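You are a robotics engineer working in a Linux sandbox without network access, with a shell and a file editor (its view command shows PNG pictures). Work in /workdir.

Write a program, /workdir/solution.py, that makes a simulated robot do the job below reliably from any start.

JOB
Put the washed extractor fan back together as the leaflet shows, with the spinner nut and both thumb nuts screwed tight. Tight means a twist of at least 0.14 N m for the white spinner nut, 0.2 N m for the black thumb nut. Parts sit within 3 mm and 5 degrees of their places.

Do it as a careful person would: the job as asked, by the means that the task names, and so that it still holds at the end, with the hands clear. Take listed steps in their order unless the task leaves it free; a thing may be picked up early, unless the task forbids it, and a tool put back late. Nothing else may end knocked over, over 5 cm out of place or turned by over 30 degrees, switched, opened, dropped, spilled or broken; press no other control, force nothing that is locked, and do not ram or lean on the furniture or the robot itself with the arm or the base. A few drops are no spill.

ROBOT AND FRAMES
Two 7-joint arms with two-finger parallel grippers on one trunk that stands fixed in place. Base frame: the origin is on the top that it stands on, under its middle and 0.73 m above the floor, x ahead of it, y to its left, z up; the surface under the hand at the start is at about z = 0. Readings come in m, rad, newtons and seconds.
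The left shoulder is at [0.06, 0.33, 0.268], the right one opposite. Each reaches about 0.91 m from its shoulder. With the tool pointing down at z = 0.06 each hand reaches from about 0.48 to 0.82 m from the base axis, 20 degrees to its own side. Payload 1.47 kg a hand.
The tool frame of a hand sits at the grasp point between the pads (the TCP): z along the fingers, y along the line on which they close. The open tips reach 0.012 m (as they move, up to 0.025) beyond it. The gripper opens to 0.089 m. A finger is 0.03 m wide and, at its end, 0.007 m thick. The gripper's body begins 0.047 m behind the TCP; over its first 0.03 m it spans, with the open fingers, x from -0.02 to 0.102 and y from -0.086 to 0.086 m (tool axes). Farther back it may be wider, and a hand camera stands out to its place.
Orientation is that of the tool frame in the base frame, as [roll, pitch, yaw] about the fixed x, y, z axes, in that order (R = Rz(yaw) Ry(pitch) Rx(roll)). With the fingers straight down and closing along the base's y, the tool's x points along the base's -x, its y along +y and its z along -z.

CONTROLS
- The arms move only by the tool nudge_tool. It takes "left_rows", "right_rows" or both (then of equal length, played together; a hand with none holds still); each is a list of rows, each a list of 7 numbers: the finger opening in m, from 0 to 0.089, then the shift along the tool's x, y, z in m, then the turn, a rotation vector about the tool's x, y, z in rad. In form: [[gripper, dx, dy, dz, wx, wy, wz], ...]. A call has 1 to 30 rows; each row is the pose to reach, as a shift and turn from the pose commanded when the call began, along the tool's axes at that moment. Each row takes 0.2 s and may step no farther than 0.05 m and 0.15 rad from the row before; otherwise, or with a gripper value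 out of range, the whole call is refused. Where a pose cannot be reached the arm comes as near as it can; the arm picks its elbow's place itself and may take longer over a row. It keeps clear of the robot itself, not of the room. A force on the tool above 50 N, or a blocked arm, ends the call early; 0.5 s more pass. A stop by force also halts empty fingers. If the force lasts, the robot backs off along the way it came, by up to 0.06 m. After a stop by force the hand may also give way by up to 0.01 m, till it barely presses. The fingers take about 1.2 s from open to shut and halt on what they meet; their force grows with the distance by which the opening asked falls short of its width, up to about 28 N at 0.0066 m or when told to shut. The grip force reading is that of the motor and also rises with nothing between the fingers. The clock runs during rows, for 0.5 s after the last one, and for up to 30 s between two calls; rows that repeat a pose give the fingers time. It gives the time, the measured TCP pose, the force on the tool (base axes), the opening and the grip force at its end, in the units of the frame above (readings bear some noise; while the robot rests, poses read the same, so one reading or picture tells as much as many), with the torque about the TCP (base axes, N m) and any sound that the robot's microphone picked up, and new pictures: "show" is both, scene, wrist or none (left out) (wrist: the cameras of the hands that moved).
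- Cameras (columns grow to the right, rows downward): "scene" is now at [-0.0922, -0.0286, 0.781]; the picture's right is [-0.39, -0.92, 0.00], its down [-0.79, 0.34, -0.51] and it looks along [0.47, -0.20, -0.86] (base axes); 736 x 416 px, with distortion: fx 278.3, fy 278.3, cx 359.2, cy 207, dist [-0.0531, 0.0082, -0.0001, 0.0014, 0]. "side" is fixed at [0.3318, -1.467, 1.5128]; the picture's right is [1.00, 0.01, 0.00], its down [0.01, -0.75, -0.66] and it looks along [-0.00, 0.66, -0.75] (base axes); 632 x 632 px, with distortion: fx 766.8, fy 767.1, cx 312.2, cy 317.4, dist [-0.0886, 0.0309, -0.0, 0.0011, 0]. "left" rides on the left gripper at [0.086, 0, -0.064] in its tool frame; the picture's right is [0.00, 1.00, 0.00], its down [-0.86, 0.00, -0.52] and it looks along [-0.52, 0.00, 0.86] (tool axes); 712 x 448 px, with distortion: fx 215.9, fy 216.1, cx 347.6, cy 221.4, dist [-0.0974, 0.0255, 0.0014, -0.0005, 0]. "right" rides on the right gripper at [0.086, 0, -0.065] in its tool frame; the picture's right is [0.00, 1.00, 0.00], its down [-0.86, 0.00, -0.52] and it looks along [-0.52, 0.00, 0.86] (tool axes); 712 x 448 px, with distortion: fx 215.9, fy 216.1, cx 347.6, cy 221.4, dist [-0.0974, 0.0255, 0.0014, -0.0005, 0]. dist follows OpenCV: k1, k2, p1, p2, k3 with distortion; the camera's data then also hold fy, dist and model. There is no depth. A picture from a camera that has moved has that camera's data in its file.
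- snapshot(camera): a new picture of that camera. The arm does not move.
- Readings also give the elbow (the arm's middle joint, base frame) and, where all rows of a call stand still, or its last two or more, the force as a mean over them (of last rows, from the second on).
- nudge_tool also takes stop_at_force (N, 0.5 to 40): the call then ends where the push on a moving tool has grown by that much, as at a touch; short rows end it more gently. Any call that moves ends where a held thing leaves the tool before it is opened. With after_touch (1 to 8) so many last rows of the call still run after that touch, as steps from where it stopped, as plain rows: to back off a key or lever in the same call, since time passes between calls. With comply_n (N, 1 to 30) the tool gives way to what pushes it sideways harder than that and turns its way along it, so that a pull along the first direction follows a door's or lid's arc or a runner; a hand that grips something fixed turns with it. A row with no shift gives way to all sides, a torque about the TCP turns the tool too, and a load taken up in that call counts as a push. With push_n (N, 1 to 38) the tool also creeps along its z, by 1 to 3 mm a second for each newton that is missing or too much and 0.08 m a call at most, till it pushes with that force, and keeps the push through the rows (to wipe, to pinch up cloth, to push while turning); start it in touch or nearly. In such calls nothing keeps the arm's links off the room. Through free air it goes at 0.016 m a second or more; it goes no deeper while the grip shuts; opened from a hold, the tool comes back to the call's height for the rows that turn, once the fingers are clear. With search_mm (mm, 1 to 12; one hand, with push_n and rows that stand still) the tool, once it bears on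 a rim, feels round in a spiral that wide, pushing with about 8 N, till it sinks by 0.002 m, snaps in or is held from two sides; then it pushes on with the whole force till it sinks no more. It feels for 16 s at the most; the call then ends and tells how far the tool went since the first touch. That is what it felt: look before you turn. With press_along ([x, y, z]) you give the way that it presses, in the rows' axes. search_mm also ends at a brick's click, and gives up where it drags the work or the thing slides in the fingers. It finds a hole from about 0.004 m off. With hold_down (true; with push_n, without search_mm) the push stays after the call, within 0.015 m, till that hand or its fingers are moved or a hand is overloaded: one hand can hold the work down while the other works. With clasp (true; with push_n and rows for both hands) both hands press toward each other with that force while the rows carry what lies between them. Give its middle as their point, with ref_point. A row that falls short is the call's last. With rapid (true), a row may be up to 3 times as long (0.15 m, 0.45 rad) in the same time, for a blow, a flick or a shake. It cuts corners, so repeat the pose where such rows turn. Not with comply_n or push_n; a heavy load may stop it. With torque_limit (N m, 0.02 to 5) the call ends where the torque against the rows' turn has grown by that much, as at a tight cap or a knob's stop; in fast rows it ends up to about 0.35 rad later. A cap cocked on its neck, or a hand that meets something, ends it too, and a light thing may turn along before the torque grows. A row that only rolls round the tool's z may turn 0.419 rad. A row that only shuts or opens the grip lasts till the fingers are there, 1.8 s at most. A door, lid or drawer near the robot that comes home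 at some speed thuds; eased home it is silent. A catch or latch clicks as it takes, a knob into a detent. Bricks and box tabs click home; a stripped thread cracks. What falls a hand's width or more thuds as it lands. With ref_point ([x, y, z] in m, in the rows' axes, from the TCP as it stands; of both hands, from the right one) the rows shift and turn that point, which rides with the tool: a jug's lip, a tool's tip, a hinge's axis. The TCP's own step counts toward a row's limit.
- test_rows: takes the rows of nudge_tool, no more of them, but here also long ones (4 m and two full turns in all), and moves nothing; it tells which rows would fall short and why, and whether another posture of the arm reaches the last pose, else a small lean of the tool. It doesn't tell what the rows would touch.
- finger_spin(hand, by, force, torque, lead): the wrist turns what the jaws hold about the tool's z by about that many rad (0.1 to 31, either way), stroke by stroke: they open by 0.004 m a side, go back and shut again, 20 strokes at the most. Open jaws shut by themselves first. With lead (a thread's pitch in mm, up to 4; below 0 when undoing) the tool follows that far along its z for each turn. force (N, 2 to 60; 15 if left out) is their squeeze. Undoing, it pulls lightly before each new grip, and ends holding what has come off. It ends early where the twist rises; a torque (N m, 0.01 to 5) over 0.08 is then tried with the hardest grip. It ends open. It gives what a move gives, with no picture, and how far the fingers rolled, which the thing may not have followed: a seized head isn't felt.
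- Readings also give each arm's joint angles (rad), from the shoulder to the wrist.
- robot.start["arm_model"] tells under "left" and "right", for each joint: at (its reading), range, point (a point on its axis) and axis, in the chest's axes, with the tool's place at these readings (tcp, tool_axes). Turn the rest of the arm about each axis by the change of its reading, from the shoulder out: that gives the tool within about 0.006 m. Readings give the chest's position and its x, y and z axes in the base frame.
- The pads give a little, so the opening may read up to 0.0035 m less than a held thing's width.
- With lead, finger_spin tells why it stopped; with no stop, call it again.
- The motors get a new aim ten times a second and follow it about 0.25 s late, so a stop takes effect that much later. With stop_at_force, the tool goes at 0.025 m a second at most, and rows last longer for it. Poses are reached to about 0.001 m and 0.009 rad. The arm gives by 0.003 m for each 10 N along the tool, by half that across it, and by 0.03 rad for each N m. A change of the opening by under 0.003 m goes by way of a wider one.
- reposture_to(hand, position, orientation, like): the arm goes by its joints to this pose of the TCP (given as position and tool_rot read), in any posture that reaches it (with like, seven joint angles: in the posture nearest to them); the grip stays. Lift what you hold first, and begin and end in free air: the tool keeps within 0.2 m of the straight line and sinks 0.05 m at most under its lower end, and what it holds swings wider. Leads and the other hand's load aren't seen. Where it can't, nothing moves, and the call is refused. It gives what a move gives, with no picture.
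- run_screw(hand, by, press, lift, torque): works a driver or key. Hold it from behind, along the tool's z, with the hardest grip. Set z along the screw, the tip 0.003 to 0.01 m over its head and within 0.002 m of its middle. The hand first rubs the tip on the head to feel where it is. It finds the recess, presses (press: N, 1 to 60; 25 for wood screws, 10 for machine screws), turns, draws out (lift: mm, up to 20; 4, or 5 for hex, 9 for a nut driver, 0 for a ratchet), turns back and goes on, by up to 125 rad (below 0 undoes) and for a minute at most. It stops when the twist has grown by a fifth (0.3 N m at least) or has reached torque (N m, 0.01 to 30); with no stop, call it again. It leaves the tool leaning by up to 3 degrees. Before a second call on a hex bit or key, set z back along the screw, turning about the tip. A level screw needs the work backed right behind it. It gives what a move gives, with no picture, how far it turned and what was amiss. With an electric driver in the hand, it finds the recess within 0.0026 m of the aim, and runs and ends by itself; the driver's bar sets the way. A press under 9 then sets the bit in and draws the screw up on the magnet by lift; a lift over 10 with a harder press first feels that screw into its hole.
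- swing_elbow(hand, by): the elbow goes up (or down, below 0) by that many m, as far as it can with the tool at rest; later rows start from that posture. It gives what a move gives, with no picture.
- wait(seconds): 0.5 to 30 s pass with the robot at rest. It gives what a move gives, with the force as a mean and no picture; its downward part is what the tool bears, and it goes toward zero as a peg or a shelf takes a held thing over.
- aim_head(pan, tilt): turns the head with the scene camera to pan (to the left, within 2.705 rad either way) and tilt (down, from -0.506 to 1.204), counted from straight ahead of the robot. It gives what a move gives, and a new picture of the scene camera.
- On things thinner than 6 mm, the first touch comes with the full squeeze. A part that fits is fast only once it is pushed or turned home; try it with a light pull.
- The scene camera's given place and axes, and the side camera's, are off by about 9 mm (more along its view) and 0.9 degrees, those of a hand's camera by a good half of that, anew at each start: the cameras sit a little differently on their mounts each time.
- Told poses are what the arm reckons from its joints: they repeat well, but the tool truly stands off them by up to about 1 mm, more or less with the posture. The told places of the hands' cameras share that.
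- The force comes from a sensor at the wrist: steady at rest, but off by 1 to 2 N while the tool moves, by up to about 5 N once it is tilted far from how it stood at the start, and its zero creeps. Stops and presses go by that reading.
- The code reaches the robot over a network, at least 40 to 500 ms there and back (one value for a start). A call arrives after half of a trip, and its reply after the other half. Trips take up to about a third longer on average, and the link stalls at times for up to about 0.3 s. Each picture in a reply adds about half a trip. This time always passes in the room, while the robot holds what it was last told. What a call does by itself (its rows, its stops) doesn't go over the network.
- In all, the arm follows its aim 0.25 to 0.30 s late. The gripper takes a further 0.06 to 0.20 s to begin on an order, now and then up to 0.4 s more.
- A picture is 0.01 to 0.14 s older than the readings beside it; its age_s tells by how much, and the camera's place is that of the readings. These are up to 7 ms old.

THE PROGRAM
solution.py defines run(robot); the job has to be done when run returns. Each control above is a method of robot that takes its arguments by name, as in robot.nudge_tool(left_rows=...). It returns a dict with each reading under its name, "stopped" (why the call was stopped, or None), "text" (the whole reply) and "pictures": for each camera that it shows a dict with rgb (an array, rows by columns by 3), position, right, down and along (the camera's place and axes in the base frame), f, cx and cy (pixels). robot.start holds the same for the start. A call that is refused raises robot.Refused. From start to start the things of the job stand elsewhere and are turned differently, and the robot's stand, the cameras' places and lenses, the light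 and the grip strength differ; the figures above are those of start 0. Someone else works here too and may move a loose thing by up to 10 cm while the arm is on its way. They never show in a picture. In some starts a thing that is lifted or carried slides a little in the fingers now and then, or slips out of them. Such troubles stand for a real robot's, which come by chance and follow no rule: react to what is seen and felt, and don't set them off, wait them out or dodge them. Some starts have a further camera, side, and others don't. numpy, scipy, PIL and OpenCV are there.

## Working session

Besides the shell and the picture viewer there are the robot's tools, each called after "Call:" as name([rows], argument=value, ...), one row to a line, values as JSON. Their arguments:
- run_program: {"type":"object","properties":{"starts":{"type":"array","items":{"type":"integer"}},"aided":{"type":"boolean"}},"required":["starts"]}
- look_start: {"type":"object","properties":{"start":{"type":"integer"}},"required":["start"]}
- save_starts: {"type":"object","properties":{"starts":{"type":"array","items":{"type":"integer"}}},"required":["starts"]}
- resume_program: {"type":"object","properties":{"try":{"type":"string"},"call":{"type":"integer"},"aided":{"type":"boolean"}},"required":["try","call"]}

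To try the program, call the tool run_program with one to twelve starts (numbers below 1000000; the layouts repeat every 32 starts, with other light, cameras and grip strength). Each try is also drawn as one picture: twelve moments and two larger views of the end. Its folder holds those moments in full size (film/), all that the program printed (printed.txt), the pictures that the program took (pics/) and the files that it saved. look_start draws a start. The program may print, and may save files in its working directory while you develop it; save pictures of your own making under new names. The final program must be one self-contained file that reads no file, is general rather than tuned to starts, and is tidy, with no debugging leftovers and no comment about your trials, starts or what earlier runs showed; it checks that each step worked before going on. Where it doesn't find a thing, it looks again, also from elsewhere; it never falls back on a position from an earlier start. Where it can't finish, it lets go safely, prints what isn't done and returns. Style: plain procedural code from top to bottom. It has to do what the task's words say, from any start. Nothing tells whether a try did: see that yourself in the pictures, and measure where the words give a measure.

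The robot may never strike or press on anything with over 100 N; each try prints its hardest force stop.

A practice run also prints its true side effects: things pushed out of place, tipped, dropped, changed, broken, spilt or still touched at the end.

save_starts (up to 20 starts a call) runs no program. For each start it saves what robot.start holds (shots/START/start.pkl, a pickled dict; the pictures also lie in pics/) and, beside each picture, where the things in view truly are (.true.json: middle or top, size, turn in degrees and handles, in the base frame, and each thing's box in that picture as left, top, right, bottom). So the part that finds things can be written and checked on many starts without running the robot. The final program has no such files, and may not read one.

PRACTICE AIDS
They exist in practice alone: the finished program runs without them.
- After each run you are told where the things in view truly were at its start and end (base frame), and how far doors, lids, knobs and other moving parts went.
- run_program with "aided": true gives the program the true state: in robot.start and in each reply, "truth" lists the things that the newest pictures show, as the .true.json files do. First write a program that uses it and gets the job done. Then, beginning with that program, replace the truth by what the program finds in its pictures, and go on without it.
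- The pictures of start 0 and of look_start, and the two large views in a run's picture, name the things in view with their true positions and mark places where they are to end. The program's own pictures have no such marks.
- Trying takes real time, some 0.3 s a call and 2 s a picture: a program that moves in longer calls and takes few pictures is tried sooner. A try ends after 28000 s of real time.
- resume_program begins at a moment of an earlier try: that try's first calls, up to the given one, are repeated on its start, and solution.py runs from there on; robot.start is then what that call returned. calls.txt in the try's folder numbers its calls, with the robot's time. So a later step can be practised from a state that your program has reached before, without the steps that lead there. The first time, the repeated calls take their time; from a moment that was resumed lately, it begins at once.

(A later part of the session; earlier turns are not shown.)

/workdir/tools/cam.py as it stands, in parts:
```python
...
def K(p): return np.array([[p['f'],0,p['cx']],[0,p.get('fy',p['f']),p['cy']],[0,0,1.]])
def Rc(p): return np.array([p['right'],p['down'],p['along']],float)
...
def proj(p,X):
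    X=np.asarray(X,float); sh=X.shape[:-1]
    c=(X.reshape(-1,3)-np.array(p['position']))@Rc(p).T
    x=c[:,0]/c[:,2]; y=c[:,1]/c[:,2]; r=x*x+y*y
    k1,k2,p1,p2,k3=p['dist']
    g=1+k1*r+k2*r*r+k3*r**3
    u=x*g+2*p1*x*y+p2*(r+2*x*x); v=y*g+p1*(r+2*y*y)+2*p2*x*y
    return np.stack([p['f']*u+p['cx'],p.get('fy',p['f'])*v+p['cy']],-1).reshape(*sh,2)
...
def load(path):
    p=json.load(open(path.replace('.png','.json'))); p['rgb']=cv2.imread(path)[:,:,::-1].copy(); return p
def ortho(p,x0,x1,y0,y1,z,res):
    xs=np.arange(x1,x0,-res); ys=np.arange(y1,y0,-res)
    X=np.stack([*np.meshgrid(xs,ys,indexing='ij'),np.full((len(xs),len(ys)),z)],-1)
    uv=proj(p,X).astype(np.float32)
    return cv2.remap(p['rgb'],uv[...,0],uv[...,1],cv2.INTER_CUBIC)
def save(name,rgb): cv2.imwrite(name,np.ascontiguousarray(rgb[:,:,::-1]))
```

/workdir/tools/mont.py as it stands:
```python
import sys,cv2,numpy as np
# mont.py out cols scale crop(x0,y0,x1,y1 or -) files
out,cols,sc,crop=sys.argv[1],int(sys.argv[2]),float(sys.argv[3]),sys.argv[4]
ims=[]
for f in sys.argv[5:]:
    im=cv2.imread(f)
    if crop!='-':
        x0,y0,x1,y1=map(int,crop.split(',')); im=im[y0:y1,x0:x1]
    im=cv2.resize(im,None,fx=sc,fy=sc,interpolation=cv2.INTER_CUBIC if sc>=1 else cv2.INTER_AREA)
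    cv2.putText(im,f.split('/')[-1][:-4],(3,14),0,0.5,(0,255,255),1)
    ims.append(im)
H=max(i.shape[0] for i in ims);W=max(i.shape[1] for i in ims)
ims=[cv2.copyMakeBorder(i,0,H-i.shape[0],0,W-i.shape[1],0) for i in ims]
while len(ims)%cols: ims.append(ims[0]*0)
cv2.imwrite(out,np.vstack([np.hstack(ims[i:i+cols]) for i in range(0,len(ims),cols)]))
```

```bash
cd /workdir; head -60 runs/005_start0/printed.txt | cut -c1-520; ls runs/005_start0/pics/*.png | xargs -n1 basename | tr '\n' ' '; head -5 runs/005_start0/calls.txt | cut -c1-300
```

```text
goto right [ 0.36 -0.5   0.2 ] err mm [-1.  -0.7  0. ] rot [-0.0016 -0.      0.0016] F [0.3, 0.1, 0.1] gap 0.0889 None t 3.4
{'stopped': None, 'text': "right hand would fall short: row 1, 2 (row 1: the arm would meet the robot's body; short by 0.05 m and 0.0 rad; no clear posture reaches the last pose from here)", 'right hand would fall short': "row 1, 2 (row 1: the arm would meet the robot's body; short by 0.05 m and 0.0 rad; no clear posture reaches the last pose from here)", 'truth': [{'name': 'extractor fan frame', 'centre': [0.301, -0.201, 0.057], 'size': [0.216, 0.259, 0.114], 'yaw': -90.0, 'tilt': 0, 'foot_top_z': [0.0, 0.114]}, {
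[0.134, -0.396] 3.14 right hand would fall short: row 2, 3 (row 2: joint 2, 4 at its end (1 is at the shoulder); short by 0.06 m and 0.0 rad; no clear posture reaches the last pose from here; it does with the tool turned by [-0.035, 0.524, 0.0] rad about the base axes)
[0.134, -0.396] 1.57 right hand would fall short: row 2, 3 (row 2: the arm would meet the robot's body; short by 0.064 m and 0.0 rad; no clear posture reaches the last pose from here)
[0.134, -0.396] -1.57 right hand would fall short: row 1, 2, 3 (row 1: joint 2, 7 at its end (1 is at the shoulder); short by 0.036 m and 0.628 rad; no clear posture reaches the last pose from here)
[0.006, -0.495] 3.14 right hand would fall short: row 3 (row 3: the arm would meet the robot's body; short by 0.019 m and 0.0 rad; another posture of the arm reaches the last pose)
[0.006, -0.495] 1.57 right hand would fall short: row 3 (row 3: the arm would meet the robot's body; short by 0.019 m and 0.0 rad; another posture of the arm reaches the last pose)
[0.006, -0.495] -1.57 right hand would fall short: row 3 (row 3: the arm would meet the robot's body; short by 0.019 m and 0.0 rad; another posture of the arm reaches the last pose)
[0.109, -0.192] 3.14 right hand would fall short: row 1, 2, 3 (row 1: the arm would meet the robot's body; short by 0.317 m and 1.222 rad; another posture of the arm reaches the last pose)
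[0.109, -0.192] 1.57 right hand would fall short: row 2, 3 (row 2: joint 4 at its end (1 is at the shoulder); short by 0.019 m and 0.0 rad; no clear posture reaches the last pose from here; it does with the tool turned by [-0.244, -0.105, 0.0] rad about the base axes)
[0.109, -0.192] -1.57 right hand would fall short: row 1, 2, 3 (row 1: the arm would meet the robot's body; short by 0.216 m and 0.157 rad; no clear posture reaches the last pose from here; it does with the tool turned by [-0.244, 0.087, 0.0] rad about the base axes)
[0.084, -0.222] 3.14 right hand would fall short: row 1, 2, 3 (row 1: the arm would meet the robot's body; short by 0.33 m and 1.152 rad; no clear posture reaches the last pose from here; it does with the tool turned by [-0.227, -0.14, 0.0] rad about the base axes)
[0.084, -0.222] 1.57 right hand would fall short: row 2, 3 (row 2: joint 2, 4 at its end (1 is at the shoulder); short by 0.05 m and 0.0 rad; no clear posture reaches the last pose from here)
[0.084, -0.222] -1.57 right hand would fall short: row 1, 2, 3 (row 1: the arm would meet the robot's body; short by 0.25 m and 0.105 rad; no clear posture reaches the last pose from here)
[0.132, -0.458] 3.14 right hand would fall short: row 2, 3 (row 2: joint 4 at its end (1 is at the shoulder); short by 0.019 m and 0.0 rad; another posture of the arm reaches the last pose)
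[0.132, -0.458] 1.57 right hand would fall short: row 2, 3 (row 2: joint 4 at its end (1 is at the shoulder); short by 0.019 m and 0.0 rad; no clear posture reaches the last pose from here; it does with the tool turned by [0.227, 0.122, 0.0] rad about the base axes)
[0.132, -0.458] -1.57 right hand would fall short: row 1, 2, 3 (row 1: joint 2, 7 at its end (1 is at the shoulder); short by 0.056 m and 0.716 rad; no clear posture reaches the last pose from here; it does with the tool turned by [0.227, 0.122, 0.0] rad about the base axes)
[0.065, -0.527] 3.14 every row is in reach
[0.065, -0.527] 1.57 every row is in reach
[0.065, -0.527] -1.57 right hand would fall short: row 1, 2, 3 (row 1: joint 2, 7 at its end (1 is at the shoulder); short by 0.087 m and 0.855 rad; another posture of the arm reaches the last pose)
[0.156, -0.462] 3.14 right hand would fall short: row 2, 3 (row 2: joint 4 at its end (1 is at the shoulder); short by 0.005 m and 0.0 rad; another posture of the arm reaches the last pose)
[0.156, -0.462] 1.57 right hand would fall short: row 2, 3 (row 2: joint 4 at its end (1 is at the shoulder); short by 0.005 m and 0.0 rad; another posture of the arm reaches the last pose)
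[0.156, -0.462] -1.57 right hand would fall short: row 1, 2, 3 (row 1: joint 2, 7 at its end (1 is at the shoulder); short by 0.048 m and 0.698 rad; another posture of the arm reaches the last pose)
goto right [ 0.36 -0.5   0.2 ] err mm [ 1.   0.7 -0.1] rot [-0.0016 -0.      0.0036] F [0.2, -0.1, 0.0] gap 0.0889 None t 6.0
goto right [ 0.36 -0.5   0.2 ] err mm [0.1 0.4 0.2] rot [0.0004 0.0004 0.0016] F [0.1, -0.2, 0.0] gap 0.0889 None t 8.1
goto right [ 0.36 -0.5   0.2 ] err mm [-0.2 -0.8  0.1] rot [ 0.002   0.0016 -0.0084] F [0.4, -0.1, 0.1] gap 0.0889 None t 10.1
goto right [ 0.36 -0.5   0.2 ] err mm [-0.3  0.6  0.1] rot [ 0.0013 -0.0039  0.0036] F [0.1, 0.2, -0.3] gap 0.0889 None t 12.2
goto right [ 0.36 -0.5   0.2 ] err mm [-0.3 -0.2  0. ] rot [ 0.0016 -0.0001 -0.0004] F [0.0, 0.2, -0.1] gap 0.0889 None t 14.0
goto right [ 0.42 -0.4   0.2 ] err mm [ 0.9  0.5 -0.7] rot [-0.0015  0.0021 -0.0014] F [0.2, -0.7, 0.2] gap 0.0889 None t 15.3
goto right [ 0.3  -0.55  0.12] err mm [ 0.7  0.1 -0.1] rot [-0.0035  0.0021 -0.0004] F [0.0, 0.2, 0.0] gap 0.0889 None t 17.9
goto right [ 0.3 -0.5  0.3] err mm [-1.4 -1.3  0.6] rot [ 0.0002 -0.0056 -0.0014] F [0.0, 0.1, -0.1] gap 0.0889 None t 21.8
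goto right [ 0.45 -0.45  0.2 ] err mm [-1.5  0.5  0. ] rot [0.0028 0.0062 0.0032] F [0.1, -0.2, 0.0] gap 0.0889 None t 24.2
goto right [ 0.4  -0.55  0.15] err mm [-0.2  0.3 -0.9] rot [ 0.0021 -0.0029  0.0036] F [0.1, -0.3, -0.5] gap 0.0889 None t 25.6
goto right [ 0.4  -0.5   0.15] err mm [ 2.   0.5 -0.1] rot [-0.0006  0.     -0.0018] F [0.1, 0.4, 0.1] gap 0.0889 None t 29.7
goto right [ 0.4  -0.5   0.15] err mm [-0.2 -1.1  0.8] rot [-0.0054 -0.003  -0.0039] F [-0.3, -0.1, -0.4] gap 0.0889 None t 31.3
goto right [ 0.45 -0.5   0.12] err mm [ 0.2  1.3 -0.6] rot [0.007  0.0036 0.0026] F [0.0, 0.2, -0.1] gap 0.0889 None t 34.6
goto right [ 0.4001 -0.4938  0.0451] err mm [ 0.3 -0.3  0.1] rot [-0.004  -0.0049 -0.0031] F [0.0, -0.1, 0.1] gap 0.0889 None t 36.0
goto right [ 0.5259 -0.5166  0.0401] err mm [-0.7  0.1 -1.2] rot [0.0022 0.0038 0.0043] F [0.1, -0.3, -0.2] gap 0.0889 None t 37.5
goto right [ 0.3001 -0.4429  0.0757] err mm [-0.4  1.3  0.2] rot [-0.005  -0.0046 -0.0046] F [-0.3, -0.4, -0.5] gap 0.0889 None t 39.4
goto right [ 0.3301 -0.6338  0.0651] err mm [ 1.3 -0.9 -0.8] rot [ 0.008   0.0057 -0.0012] F [0.2, 0.0, -0.6] gap 0.0889 None t 41.0
goto right [ 0.3201 -0.293   0.1465] err mm [-2.2  0.8 -1.7] rot [-0.007  -0.0012  0.0046] F [-0.3, -0.3, -0.4] gap 0.0889 None t 43.5
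goto right [ 0.3201 -0.2659  0.1445] err mm [0.2 0.4 0.2] rot [ 0.003  -0.0006 -0.0026] F [-0.3, 0.6, 0.0] gap 0.0889 None t 44.7
goto right [ 0.32 -0.25  0.2 ] err mm [ 0.  -0.7  0.1] rot [-0.     -0.0036 -0.0024] F [0.0, 0.1, -0.6] gap 0.0889 None t 46.2
goto right [ 0.32 -0.2   0.14] err mm [-0.8  0.4 -0.4] rot [-0.004   0.0086  0.0046] F [-0.3, 0.1, -0.2] gap 0.0889 None t 47.2
goto right [ 0.36 -0.2   0.14] err mm [ 1.1 -0.5  0.3] rot [ 0.0036 -0.     -0.0016] F [0.1, 0.0, 0.0] gap 0.0889 None t 50.4
goto right [ 0.28 -0.2   0.14] err mm [-0.2 -0.2  0.2] rot [-0.0016 -0.005  -0.0016] F [0.1, 0.2, -0.3] gap 0.0889 None t 51.7
goto right [ 0.22 -0.15  0.14] err mm [-0.8  0.3 -0.2] rot [0.0004 0.0004 0.0046] F [-0.2, 0.2, -0.2] gap 0.0889 None t 53.7
goto right [ 0.36 -0.55  0.25] err mm [ 0.1 -1.2 -0.4] rot [ 0.0036  0.005  -0.0066] F [-0.3, 0.0, -0.3] gap 0.0889 None t 56.6
goto left [0.33 0.1  0.2 ] err mm [ 0.4  0.3 -0.8] rot [-0.0016 -0.      0.0004] F [0.1, -0.5, 0.0] gap 0.0889 None t 58.4
goto left [0.33 0.1  0.2 ] err mm [-0.4 -0.3  0.4] rot [ 0.0011 -0.0011 -0.0026] F [0.2, -0.4, 0.7] gap 0.0889 None t 60.4
goto left [0.33 0.1  0.2 ] err mm [0.1 0.9 0.9] rot [-0.002  -0.0015  0.0014] F [0.0, -0.4, 0.4] gap 0.0889 None t 63.2
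goto left [0.33 0.1  0.2 ] err mm [-0.6 -0.3  1.3] rot [-0.0016  0.0075  0.6244] F [-0.3, -0.9, 0.2] gap 0.0889 None t 64.3
goto left [0.33 0.1  0.2 ] err mm [-1.8 -0.8  1.2] rot [0.0029 0.0025 1.3254] F [0.0, -0.7, 0.4] gap 0.0889 None t 65.9
goto left [0.33 0.1  0.2 ] err mm [ 0.9 -0.2  0. ] rot [ 0.007   0.0016 -0.0026] F [0.0, -0.5, 0.3] gap 0.0889 None t 67.0
goto left [0.3309 0.0998 0.28  ] err mm [-1.2  0.2  0.5] rot [-0.005  -0.0032 -0.    ] F [-0.4, -0.2, 0.2] gap 0.0889 None t 67.9
goto left [ 0.3101 -0.0262  0.1351] err mm [-0.2  0.7 -1.5] rot [0.008  0.0014 0.0006] F [0.2, -0.4, 0.6] gap 0.0889 None t 69.5
goto left [ 0.3101 -0.0262  0.0551] err mm [ 0.4 -0.3  0.1] rot [-0.004  -0.0014 -0.0018] F [0.5, 0.2, 0.1] gap 0.0889 None t 70.5
goto left [ 0.3105 -0.0265  0.1352] err mm [0.  0.4 1.1] rot [-0.002  -0.0017 -0.001 ] F [0.5, -0.2, 0.6] gap 0.0889 None t 71.5
goto left [0.3101 0.2338 0.1551] err mm [   0.9 -209.7  -17.4] rot [-0.003   0.0049  0.0057] F [0.2, -0.7, 0.8] gap 0.0889 None t 72.5
goto left [0.3101 0.2338 0.0751] err mm [   1.2 -206.9   61.9] rot [-0.001   0.0049  0.0137] F [0.2, -0.2, 0.1] gap 0.0889 None t 73.3
000_left.png 000_right.png 000_scene.png 000_side.png 026_right.png 028_right.png 030_right.png 033_right.png 035_right.png 037_right.png 040_right.png 042_right.png 045_right.png 047_right.png 050_right.png 052_right.png 056_right.png 058_right.png 060_right.png 063_right.png 065_right.png 067_right.png 071_right.png 073_right.png 076_right.png 078_right.png 082_left.png 084_left.png 086_left.png 089_left.png 091_left.png 097_left.png 101_left.png 106_left.png 111_left.png 1 3.4 s nudge_tool
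2 3.5 s test_rows
3 3.5 s test_rows
4 3.5 s test_rows
5 3.6 s test_rows
```

```bash
cd /workdir; cat > tools/ba.py <<'E'
import sys,glob,time; sys.path.insert(0,'/workdir/tools')
from cam import *
from scipy.spatial.transform import Rotation as Rot
from scipy.optimize import least_squares
def fix(p,x):
    q=dict(p); R=Rc(p)
    q['position']=np.array(p['position'])+x[:3]@R
    R2=Rot.from_rotvec(x[3:6]).as_matrix().T@R
    q['right'],q['down'],q['along']=R2
    return q
def norm(p,uv):
    n=cv2.undistortPointsIter(np.asarray(uv,float).reshape(-1,1,2),K(p),np.array(p['dist'],float),None,None,(3,50,1e-9)).reshape(-1,2)
    d=np.c_[n,np.ones(len(n))]; return d/np.linalg.norm(d,axis=1,keepdims=True)
def matches(P,gate=0.04):
    sift=cv2.SIFT_create(contrastThreshold=0.02,enable_precise_upscale=True)
    F=[]
    for p in P:
        g=cv2.cvtColor(p['rgb'],cv2.COLOR_RGB2GRAY); m=np.zeros_like(g); m[:255]=255; m[:330,:150]=255; m[:330,550:]=255
        k,d=sift.detectAndCompute(g,m); F.append((norm(p,[a.pt for a in k]),d))
    M=[]
    for i in range(len(P)):
        for j in range(i):
            mm=cv2.BFMatcher().knnMatch(F[i][1],F[j][1],k=2)
            ab=np.array([(a.queryIdx,a.trainIdx) for a,b in mm if a.distance<0.7*b.distance]).reshape(-1,2)
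            if len(ab)<5: continue
            M.append((i,j,F[i][0][ab[:,0]],F[j][0][ab[:,1]]))
    return M
def epi(P,M):
    out=[]
    for i,j,a,b in M:
        a=a@Rc(P[i]); b=b@Rc(P[j]); t=np.array(P[i]['position'])-np.array(P[j]['position']); t/=np.linalg.norm(t)
        na=np.cross(t,a); nb=np.cross(t,b)
        out.append((na*b).sum(1)/np.sqrt((na**2).sum(1)+(nb**2).sum(1)+1e-4)*216)
    return out
def solve(P,M):
    e=epi(P,M); M=[(i,j,a[abs(r)<10],b[abs(r)<10]) for (i,j,a,b),r in zip(M,e)]
    x=np.zeros(6)
    for fs in (2,0.7,0.3):
        r=least_squares(lambda x:np.concatenate(epi([fix(p,x) for p in P],M)),x,loss='cauchy',f_scale=fs,x_scale=[.003]*3+[.01]*3); x=r.x
    return x,r.fun
if __name__=='__main__':
  for h in('left','right'):
    fs=sorted(glob.glob(f'runs/005_start0/pics/*{h}.png'))[1:]+sorted(glob.glob(f'runs/004_start0/pics/*{h}.png'))[1:]+sorted(glob.glob(f'runs/003_start0/pics/*{h}.png'))[1:]
    P=[load(f) for f in fs]
    M=matches(P)
    x,r=solve(P,M); print(h,len(P),len(r),np.round(x*1000,2),np.median(abs(r)))
    np.save(f'tools/cal0_{h}.npy',x)
    for k in range(2):
        x,r=solve(P,[m for m in M if m[0]%2==k and m[1]%2==k]); print('   half',len(r),np.round(x*1000,2),np.median(abs(r)))
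    if h=='right':
      for sub in ([0,1,2,3,4],[0,1,2,3,4,5,6,7],[0,1,2,3,4,5,6,7,8,9,10,11]):
        x,r=solve(P,[m for m in M if m[0] in sub and m[1] in sub]); print('   sub',len(r),np.round(x*1000,2),np.median(abs(r)))
E
time python3 tools/ba.py
```

```text
left 43 41161 [ -0.1    1.87 -13.88  -4.19   8.73   2.29] 0.1851046956265293
   half 8740 [ -0.2    2.26 -14.16  -3.3    8.19   2.36] 0.18379998146526721
   half 8805 [ -0.3    2.06 -13.8   -4.5    9.62   2.17] 0.18399675380172936
right 32 2190 [ -3.37  -6.84   1.59 -10.72   2.93   5.93] 0.8262834795186931
   half 553 [ -3.44  -6.85   1.03 -12.57   3.86   4.78] 0.633659417732487
   half 383 [-4.52 -5.54  0.67 -7.79  6.33  3.74] 1.1872283642969057
   sub 182 [  27.27  -90.85  109.29   -6.05 -141.92  240.5 ] 0.6558521806502445
   sub 455 [ -2.36 -10.48   9.91  -7.94   0.84   2.94] 0.5437986362441408
   sub 1022 [-2.91 -6.52  1.58 -9.78  1.63  5.28] 0.568612767636167
real	0m37.055s
user	0m58.370s
sys	0m0.762s
```

```bash
cd /workdir/runs/005_start0/pics; python3 /workdir/tools/mont.py /workdir/v/a.png 2 1.6 80,0,630,290 056_right.png 058_right.png 060_right.png 063_right.png 065_right.png 067_right.png 097_left.png 111_left.png
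```

```text
(no output)
```

View /workdir/v/a.png

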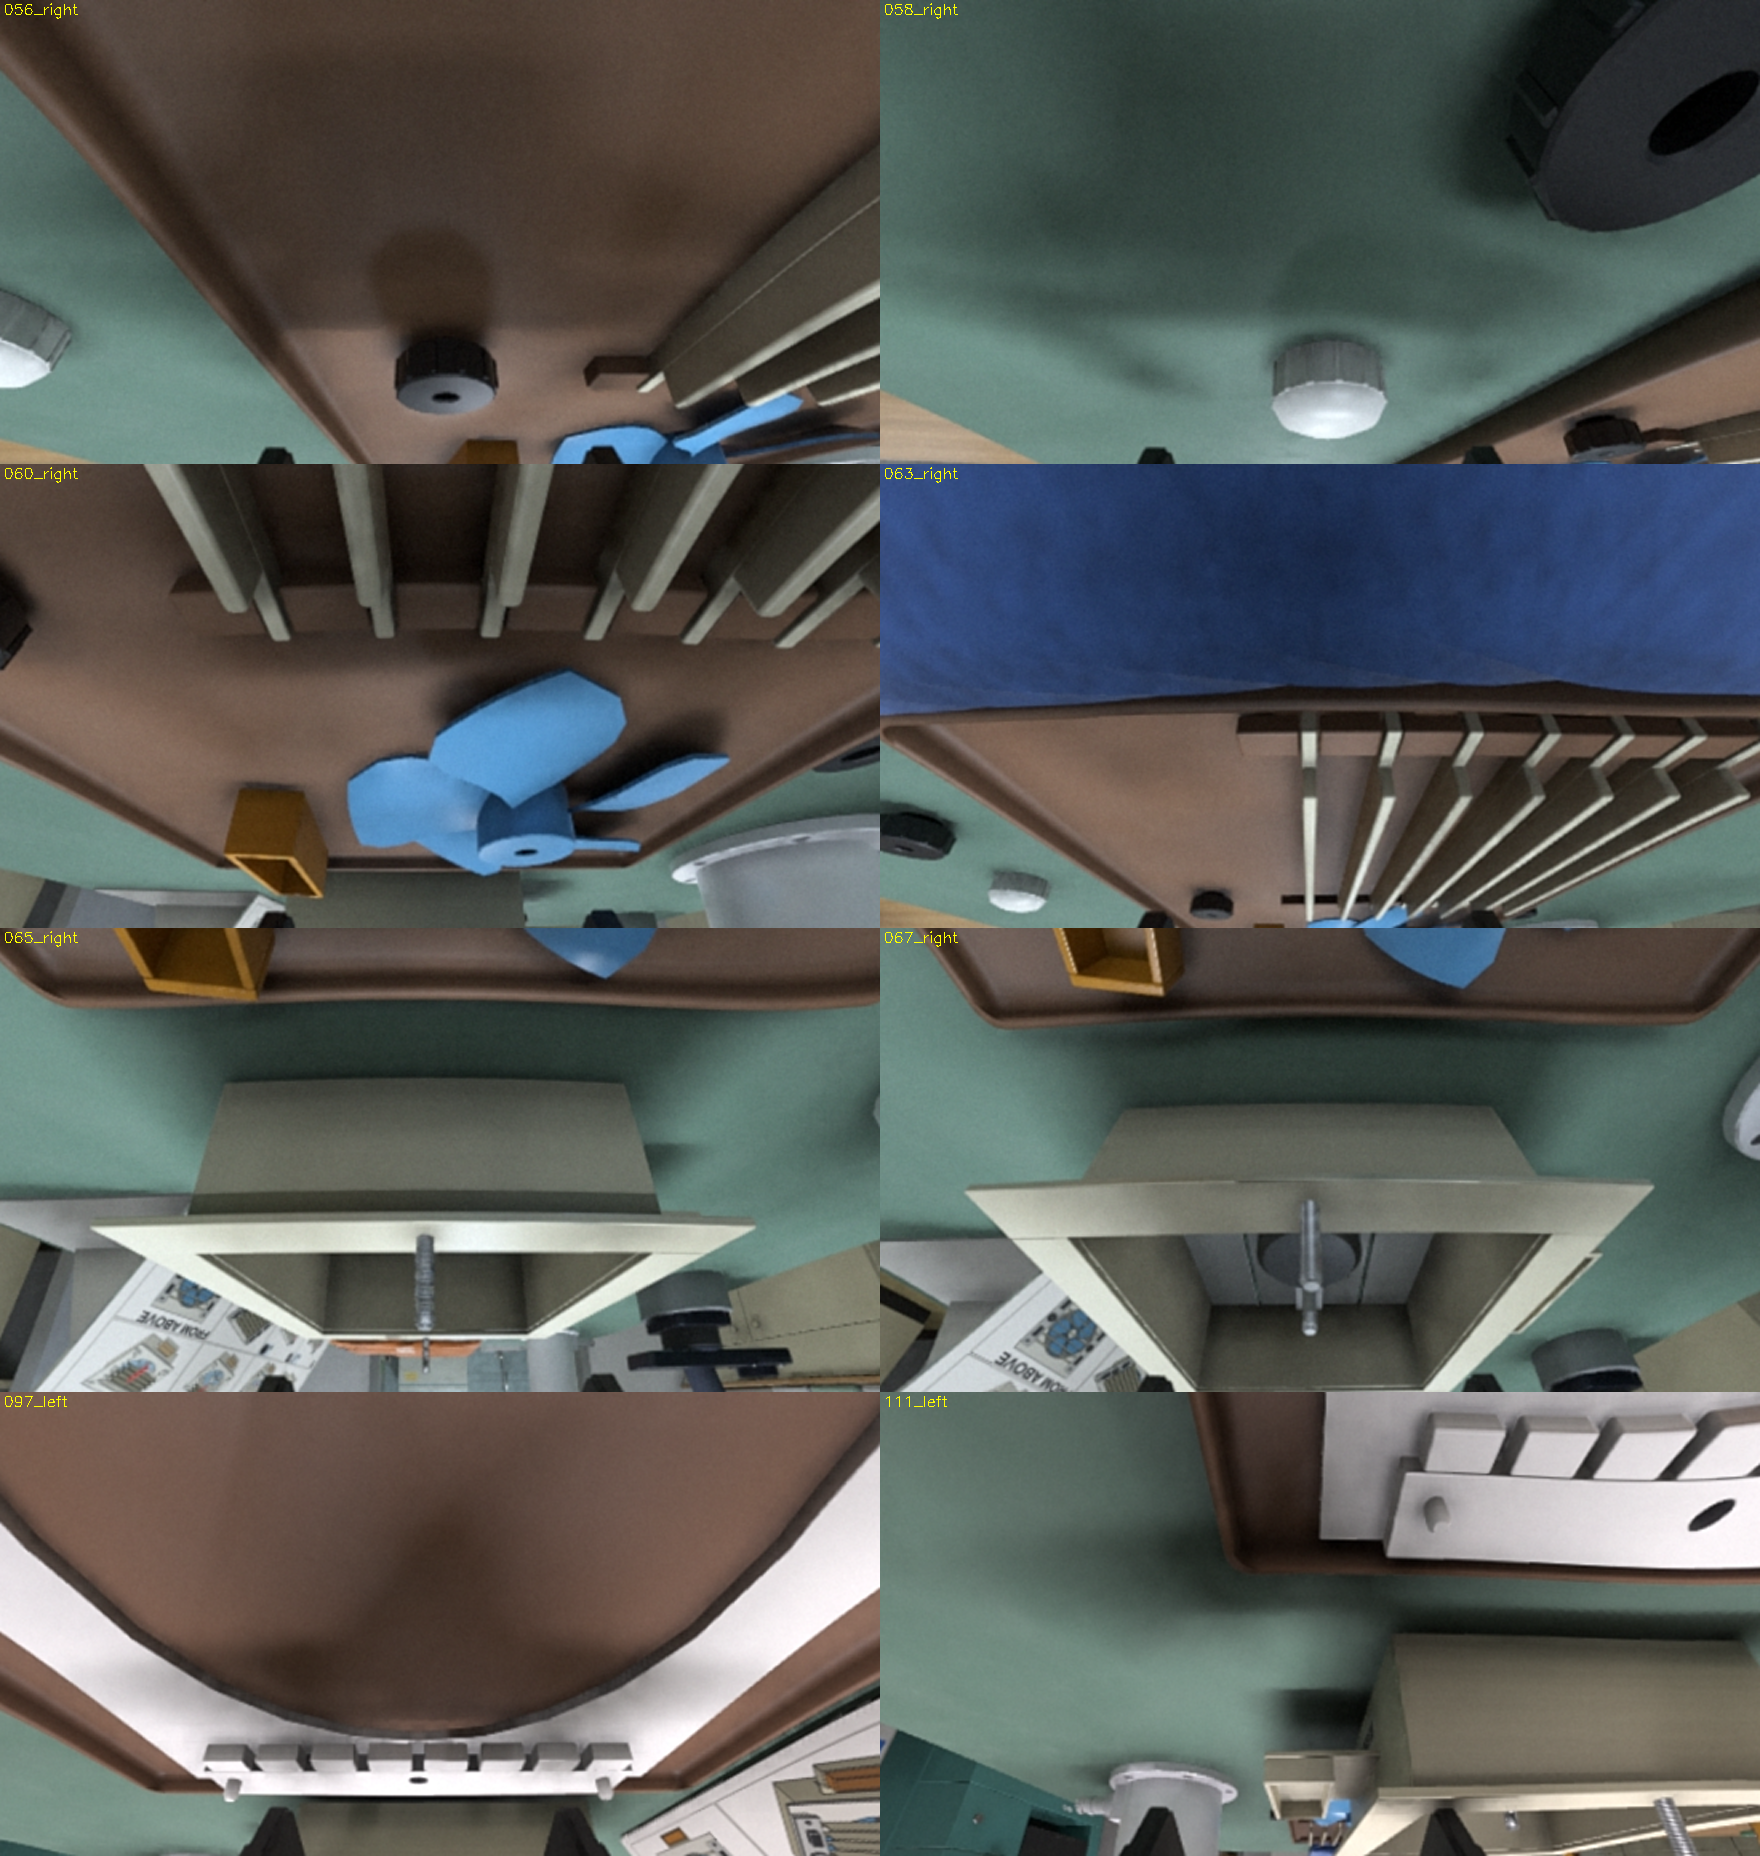

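```bash
cd /workdir; cat >> tools/cam.py <<'E'
from scipy.spatial.transform import Rotation as Rot
def fix(p,x):
    q=dict(p); R=Rc(p)
    q['position']=np.array(p['position'])+x[:3]@R
    R2=Rot.from_rotvec(x[3:6]).as_matrix().T@R
    q['right'],q['down'],q['along']=R2
    return q
def L0(run,n,h='left'):
    return fix(load(f'/workdir/runs/{run:03d}_start0/pics/{n:03d}_{h}.png'),np.load(f'/workdir/tools/cal0_{h}.npy'))
def grid(p,c,hx,hy,z,res,step=0.01):
    im=ortho(p,c[0]-hx,c[0]+hx,c[1]-hy,c[1]+hy,z,res).copy()
    for k in range(-30,31):
        r=int(round((hx-k*step)/res)); cc=int(round((hy-k*step)/res))
        if 0<=r<im.shape[0]: cv2.line(im,(0,r),(8,r),(255,0,0),1); cv2.putText(im,str(int(round(k*step*1000))),(10,r+4),0,0.35,(255,0,0),1)
        if 0<=cc<im.shape[1]: cv2.line(im,(cc,0),(cc,8),(255,0,0),1); cv2.putText(im,str(int(round(k*step*1000))),(cc-8,20),0,0.35,(255,0,0),1)
    return im
E
python3 -c "
import sys; sys.path.insert(0,'tools')
from cam import *
a=L0(4,51); b=L0(4,53); c=L0(4,49)
ims=[grid(p,(0.3225,-0.201),0.16,0.12,0.084,0.0004) for p in (c,a,b)]
save('v/a.png',np.hstack(ims))
"
```

```text
(no output)
```

View /workdir/v/a.png

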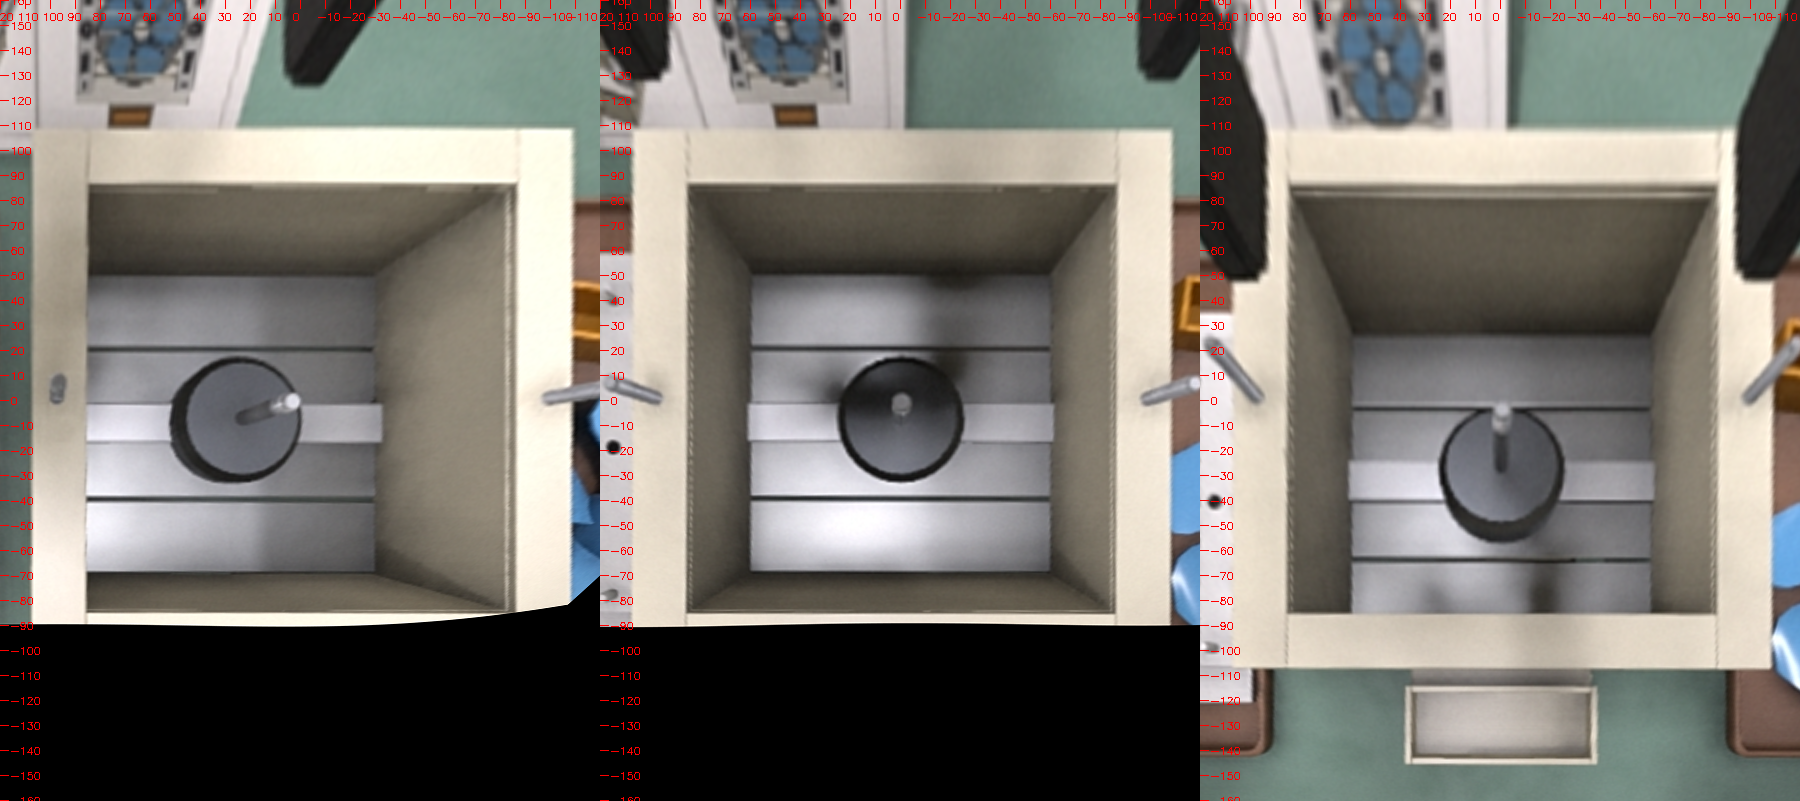

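```bash
cd /workdir; python3 -c "
import sys; sys.path.insert(0,'tools')
from cam import *
ims=[grid(L0(4,n),(0.308,0.17),0.115,0.055,0.0175,0.00018) for n in (31,40,42)]
save('v/a.png',np.hstack(ims))
"
```

```text
(no output)
```

View /workdir/v/a.png

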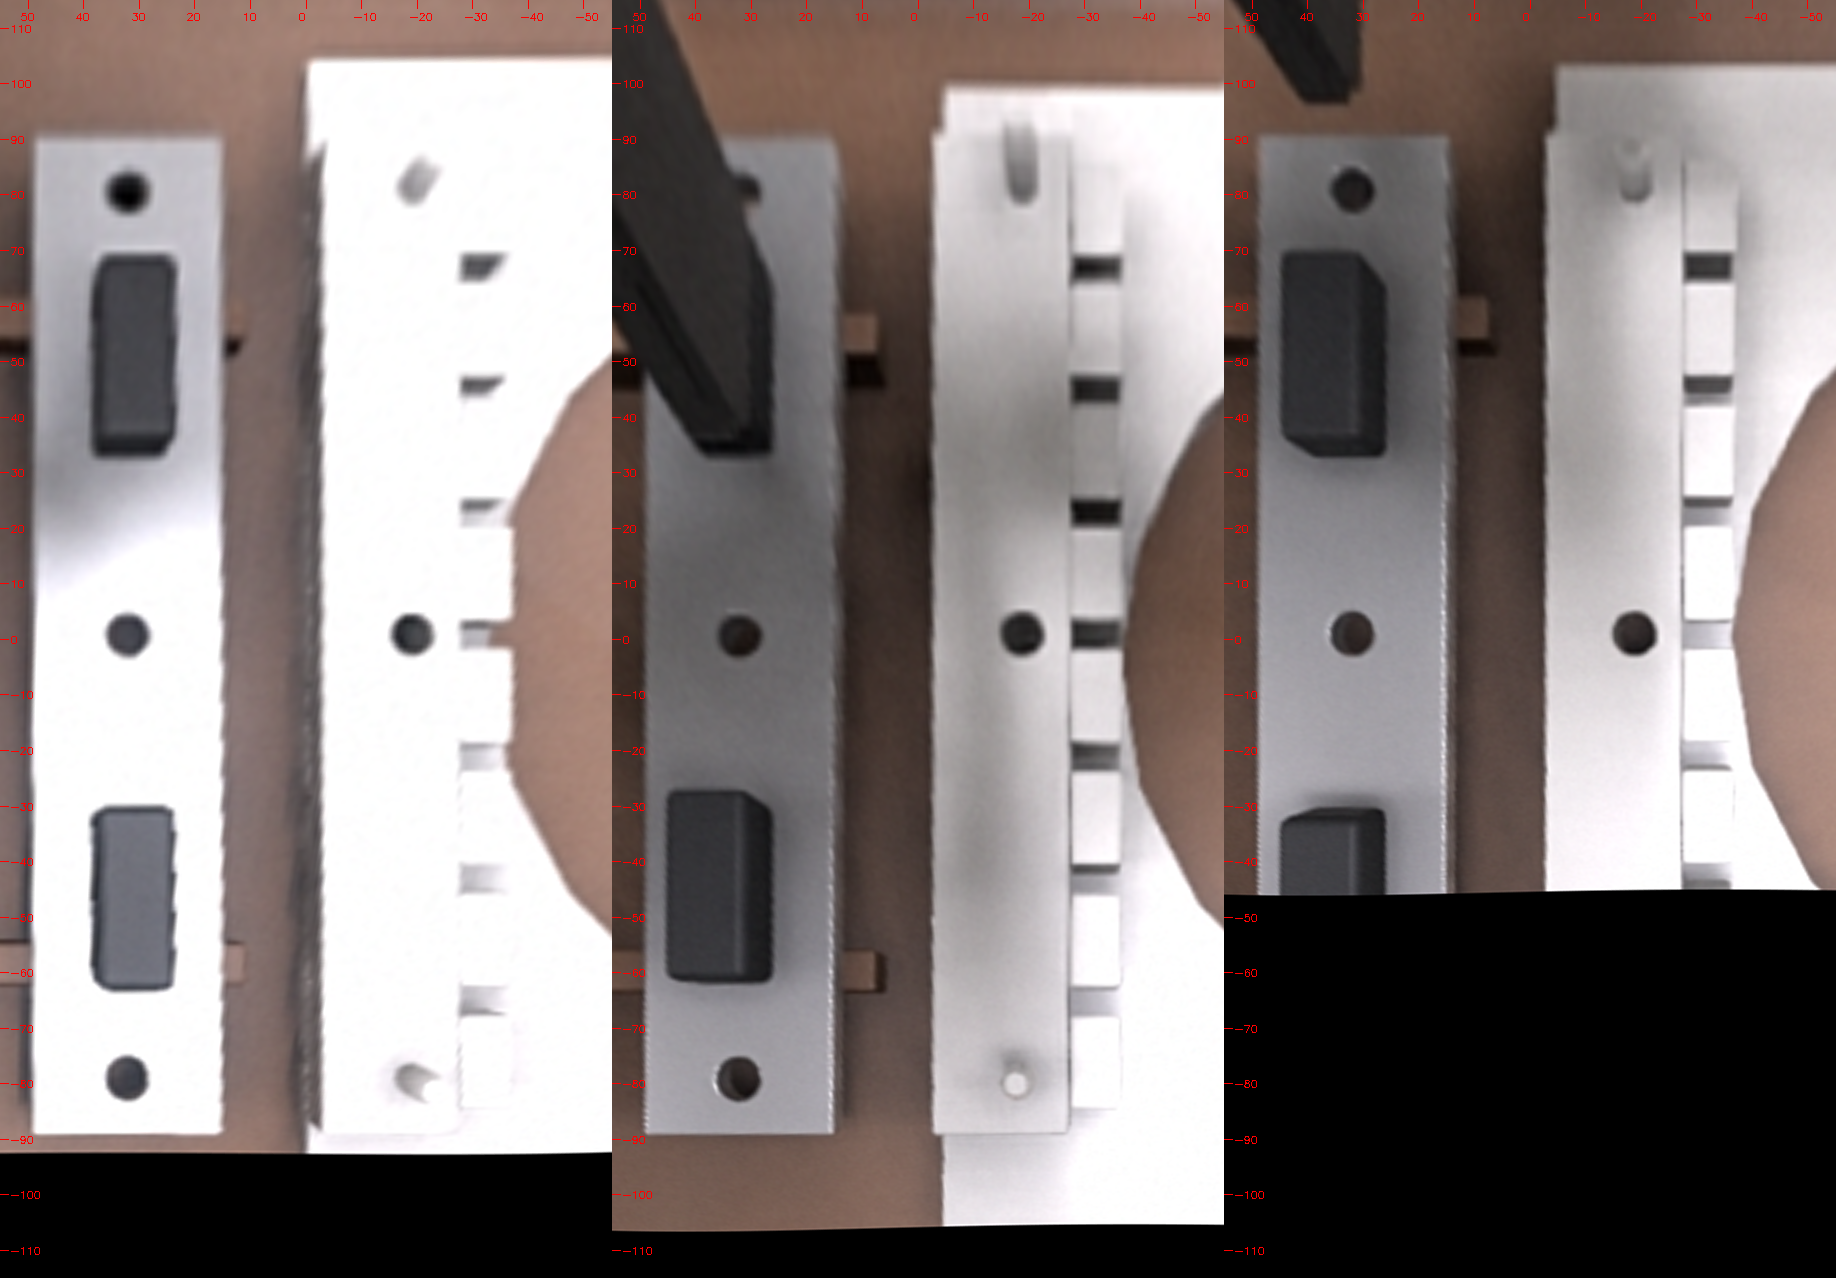

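```bash
cd /workdir; cat > tools/geo.py <<'E'
import sys,glob; sys.path.insert(0,'/workdir/tools')
from cam import *
from scipy.optimize import least_squares
def seg(a,b,z,n,k):
    t=((np.arange(k)+.5)/k)[:,None]
    p=np.array(a)*(1-t)+np.array(b)*t
    return np.c_[p,np.full(k,z),np.tile(n,(k,1)),np.zeros(k)]
def rect(cx,cy,hx,hy,z,s,kx,ky,m=0.003):
    return np.vstack([seg((cx-hx+m,cy+e*hy),(cx+hx-m,cy+e*hy),z,(0,e*s),kx) for e in(1,-1)]+[seg((cx+e*hx,cy-hy+m),(cx+e*hx,cy+hy-m),z,(e*s,0),ky) for e in(1,-1)])
def circ(cx,cy,r,z,s,k):
    a=np.arange(k)*2*np.pi/k
    return np.c_[cx+r*np.cos(a),cy+r*np.sin(a),np.full(k,z),s*np.cos(a),s*np.sin(a),np.zeros(k)]
def place(M,x,y,yaw):
    R=Rot.from_euler('z',yaw).as_matrix()
    return np.c_[M[:,:3]@R.T+[x,y,0],M[:,3:]@R.T]
def prep(p,ch=None):
    g=p['rgb'].astype(np.float32)@np.array(ch or [1/3,1/3,1/3],np.float32)
    p['g']=cv2.GaussianBlur(g,(0,0),0.6); return p
def measure(p,W,reach,minstep=5,mask=True):
    uv=proj(p,W[:,:3]); t=np.cross(W[:,3:],[0,0,1.]); 
    tv=proj(p,W[:,:3]+t*1e-4)-uv; nv=proj(p,W[:,:3]+W[:,3:]*1e-4)-uv
    n=np.c_[-tv[:,1],tv[:,0]]; n/=np.linalg.norm(n,axis=1,keepdims=True); n*=np.sign((n*nv).sum(1))[:,None]
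    s=np.arange(-reach-1,reach+1.01,.5)
    q=(uv[:,None]+s[None,:,None]*n[:,None]).astype(np.float32)
    pr=cv2.remap(p['g'],q[...,0],q[...,1],cv2.INTER_CUBIC,borderMode=cv2.BORDER_REPLICATE)
    d=pr[:,:-2]-pr[:,2:]; s=s[1:-1]
    k=np.argmax(d[:,1:-1],1)+1; i=np.arange(len(k))
    a,b,c=d[i,k-1],d[i,k],d[i,k+1]
    ok=(b>minstep)&(b>=a)&(b>=c)&(uv[:,0]>4)&(uv[:,0]<707)&(uv[:,1]>4)&((uv[:,1]<255)|((uv[:,1]<330)&((uv[:,0]<160)|(uv[:,0]>540))))
    ok&=(W[:,:3]-p['position'])@np.array(p['along'])>0.02
    off=s[k]+.25*(a-c)/np.minimum(a-2*b+c,-1e-6)
    return uv+n*off[:,None],n,ok
def fit(P,model,x0,reaches=(6,4,2,1.5,1.5),cams=None,prior=None,minstep=5):
    x=np.array(x0,float)
    cams=cams or (lambda x:P)
    for reach in reaches:
        W=model(x); E=[measure(p,W,reach,minstep) for p in cams(x)]
        def res(y):
            W=model(y)
            r=np.concatenate([((e[0]-proj(p,W[:,:3]))*e[1]).sum(1)[e[2]] for p,e in zip(cams(y),E)])
            return np.r_[r,(y-x0)*(prior if prior is not None else 1.)]
        r=least_squares(res,x,loss='cauchy',f_scale=reach/5,x_scale=0.001); x=r.x
    return x,r.fun[:-len(x)],E
def draw(p,W,E=None,sc=2):
    im=cv2.resize(p['rgb'],None,fx=sc,fy=sc,interpolation=cv2.INTER_CUBIC)
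    uv=(proj(p,W[:,:3])+.5)*sc-.5
    for i,(u,v) in enumerate(uv):
        if abs(u)<5000 and abs(v)<5000: cv2.circle(im,(int(round(u)),int(round(v))),1,(255,0,0) if E is None or E[2][i] else (0,0,255),-1)
    return im
E
cat > tools/m1.py <<'E'
from geo import *
np.set_printoptions(suppress=True,linewidth=200)
def show(n,x,r): print(n,np.round(x*1000,2),'n',len(r),'med',np.round(np.median(abs(r)),3))
P=[prep(L0(4,n)) for n in (49,51,53,47,44)]+[prep(L0(5,106))]
fr=lambda x:place(np.vstack([rect(0,0,x[3],x[3],x[5],1,30,30),rect(0,0,x[4],x[4],x[5],-1,30,30)]),*x[:3])
x,r,E=fit(P,fr,[.3225,-.201,0,.108,.086,.084],(3,2,1.5)); show('frame x y yaw out in z',x,r); F=x
mo=lambda x:circ(F[0],F[1],x[0],x[1],-1,40)
# right camera calibration on the frame
Q=[prep(load(f)) for f in [f'runs/005_start0/pics/{n:03d}_right.png' for n in (37,45,47,50,65,67,71,73,76,78)]]
c0=np.load('tools/cal0_right.npy')
fr2=lambda x:fr(np.r_[x[:3],F[3:]])
x,r,E=fit(Q,fr2,np.r_[F[:3],c0],(6,4,2,1.5,1.5),cams=lambda x:[fix(q,x[3:]) for q in Q]); show('right',x,r)
np.save('tools/cal0_right.npy',x[3:])
for sub in ([6,7,8],[6,7,8,9],[5,6,8],[6,8]):
    x2,r,E=fit([Q[i] for i in sub],fr2,x,(2,1.5,1.5),cams=lambda x:[fix(Q[i],x[3:]) for i in sub]); show('right'+str(sub),x2,r)
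# panel
P=[prep(L0(4,n)) for n in (31,33,36,38,40,42,44,47)]+[prep(L0(5,n)) for n in (82,84,86,97,101)]
pl=lambda x:place(np.vstack([seg((e*x[3],-.1),(e*x[3],.1),x[4],(e,0),30) for e in(1,-1)]+[circ(0,0,x[5],x[4],-1,60)]),*x[:3])
x,r,E=fit(P,pl,[.308,.054,0,.11,.007,.078],(4,2,1.5)); show('plate x y yaw hx z r',x,r)
ho=lambda x:place(np.vstack([circ(0,e*x[3],x[4],x[5],-1,16) for e in(1,-1)]),*x[:3])
x,r,E=fit(P,ho,[.3085,.054,0,.097,.0039,.0175],(3,2,1.5)); show('holes x y yaw y r z',x,r); H=x
sl=lambda x:place(np.vstack([seg((k*x[3]+s*x[4],e*.082),(k*x[3]+s*x[4],e*.087),x[5],(-s,0),3) for e in(1,-1) for s in(1,-1) for k in range(-3,4)]),x[0],H[1],x[2])
x,r,E=fit(P,sl,[.3085,.054,0,.022,.0024,.0175],(1.5,1.5),minstep=20); show('slots x y yaw pitch half z',x,r)
for y in (.203,.259):
    ba=lambda x:place(np.vstack([circ(e*x[3],0,x[4],x[5],-1,16) for e in(1,0,-1)]+[rect(0,0,x[6],x[7],x[5],1,30,5)]),*x[:3])
    x,r,E=fit(P,ba,[.3085,y-.0005,0,.08,.0039,.0175,.09,.017],(3,2,1.5)); show('bar x y yaw dx r z hx hy',x,r)
E
PYTHONPATH=tools python3 tools/m1.py
```

```text
Traceback (most recent call last):
  File "/workdir/tools/m1.py", line 1, in <module>
    from geo import *
  File "/workdir/tools/geo.py", line 2, in <module>
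    from cam import *
  File "/workdir/tools/cam.py", line 1, in <module>
    import numpy as np, cv2, json, pickle
ModuleNotFoundError: No module named 'cv2'
```

```bash
cd /workdir; echo $PYTHONPATH; python3 tools/m1.py
```

```text
frame x y yaw out in z [ 323.21 -201.5    -2.61  107.93   85.94   84.1 ] n 932 med 0.175
right [ 322.84 -202.53   -7.33   -2.98   -5.56    0.53  -11.18   -0.78    9.49] n 935 med 0.319
right[6, 7, 8] [ 322.34 -202.15   -4.54   -3.21   -5.11    0.47   -4.66    2.19   10.56] n 305 med 0.183
right[6, 7, 8, 9] [ 322.38 -202.13   -4.18   -3.06   -5.13    0.52   -4.65    1.64    9.57] n 430 med 0.175
right[5, 6, 8] [ 322.65 -201.46   18.61   -5.18   -5.07    0.68   -9.12   12.27  -10.79] n 318 med 0.201
right[6, 8] [ 324.8  -198.56  134.46  -17.66   -1.78    2.53   -6.78   72.55 -109.78] n 208 med 0.134
plate x y yaw hx z r [308.38  53.32  -0.56 110.     9.53  79.1 ] n 978 med 0.318
holes x y yaw y r z [308.73  53.14  -1.07  98.05   3.84  17.77] n 320 med 0.239
slots x y yaw pitch half z [308.49  54.    -1.71  21.92   2.59  18.27] n 758 med 0.324
bar x y yaw dx r z hx hy [308.8  202.22  -2.25  80.02   3.87  17.02  89.97  17.06] n 1083 med 0.27
bar x y yaw dx r z hx hy [308.83 258.27  -2.13  79.9    3.9   17.08  89.86  17.14] n 988 med 0.278
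```

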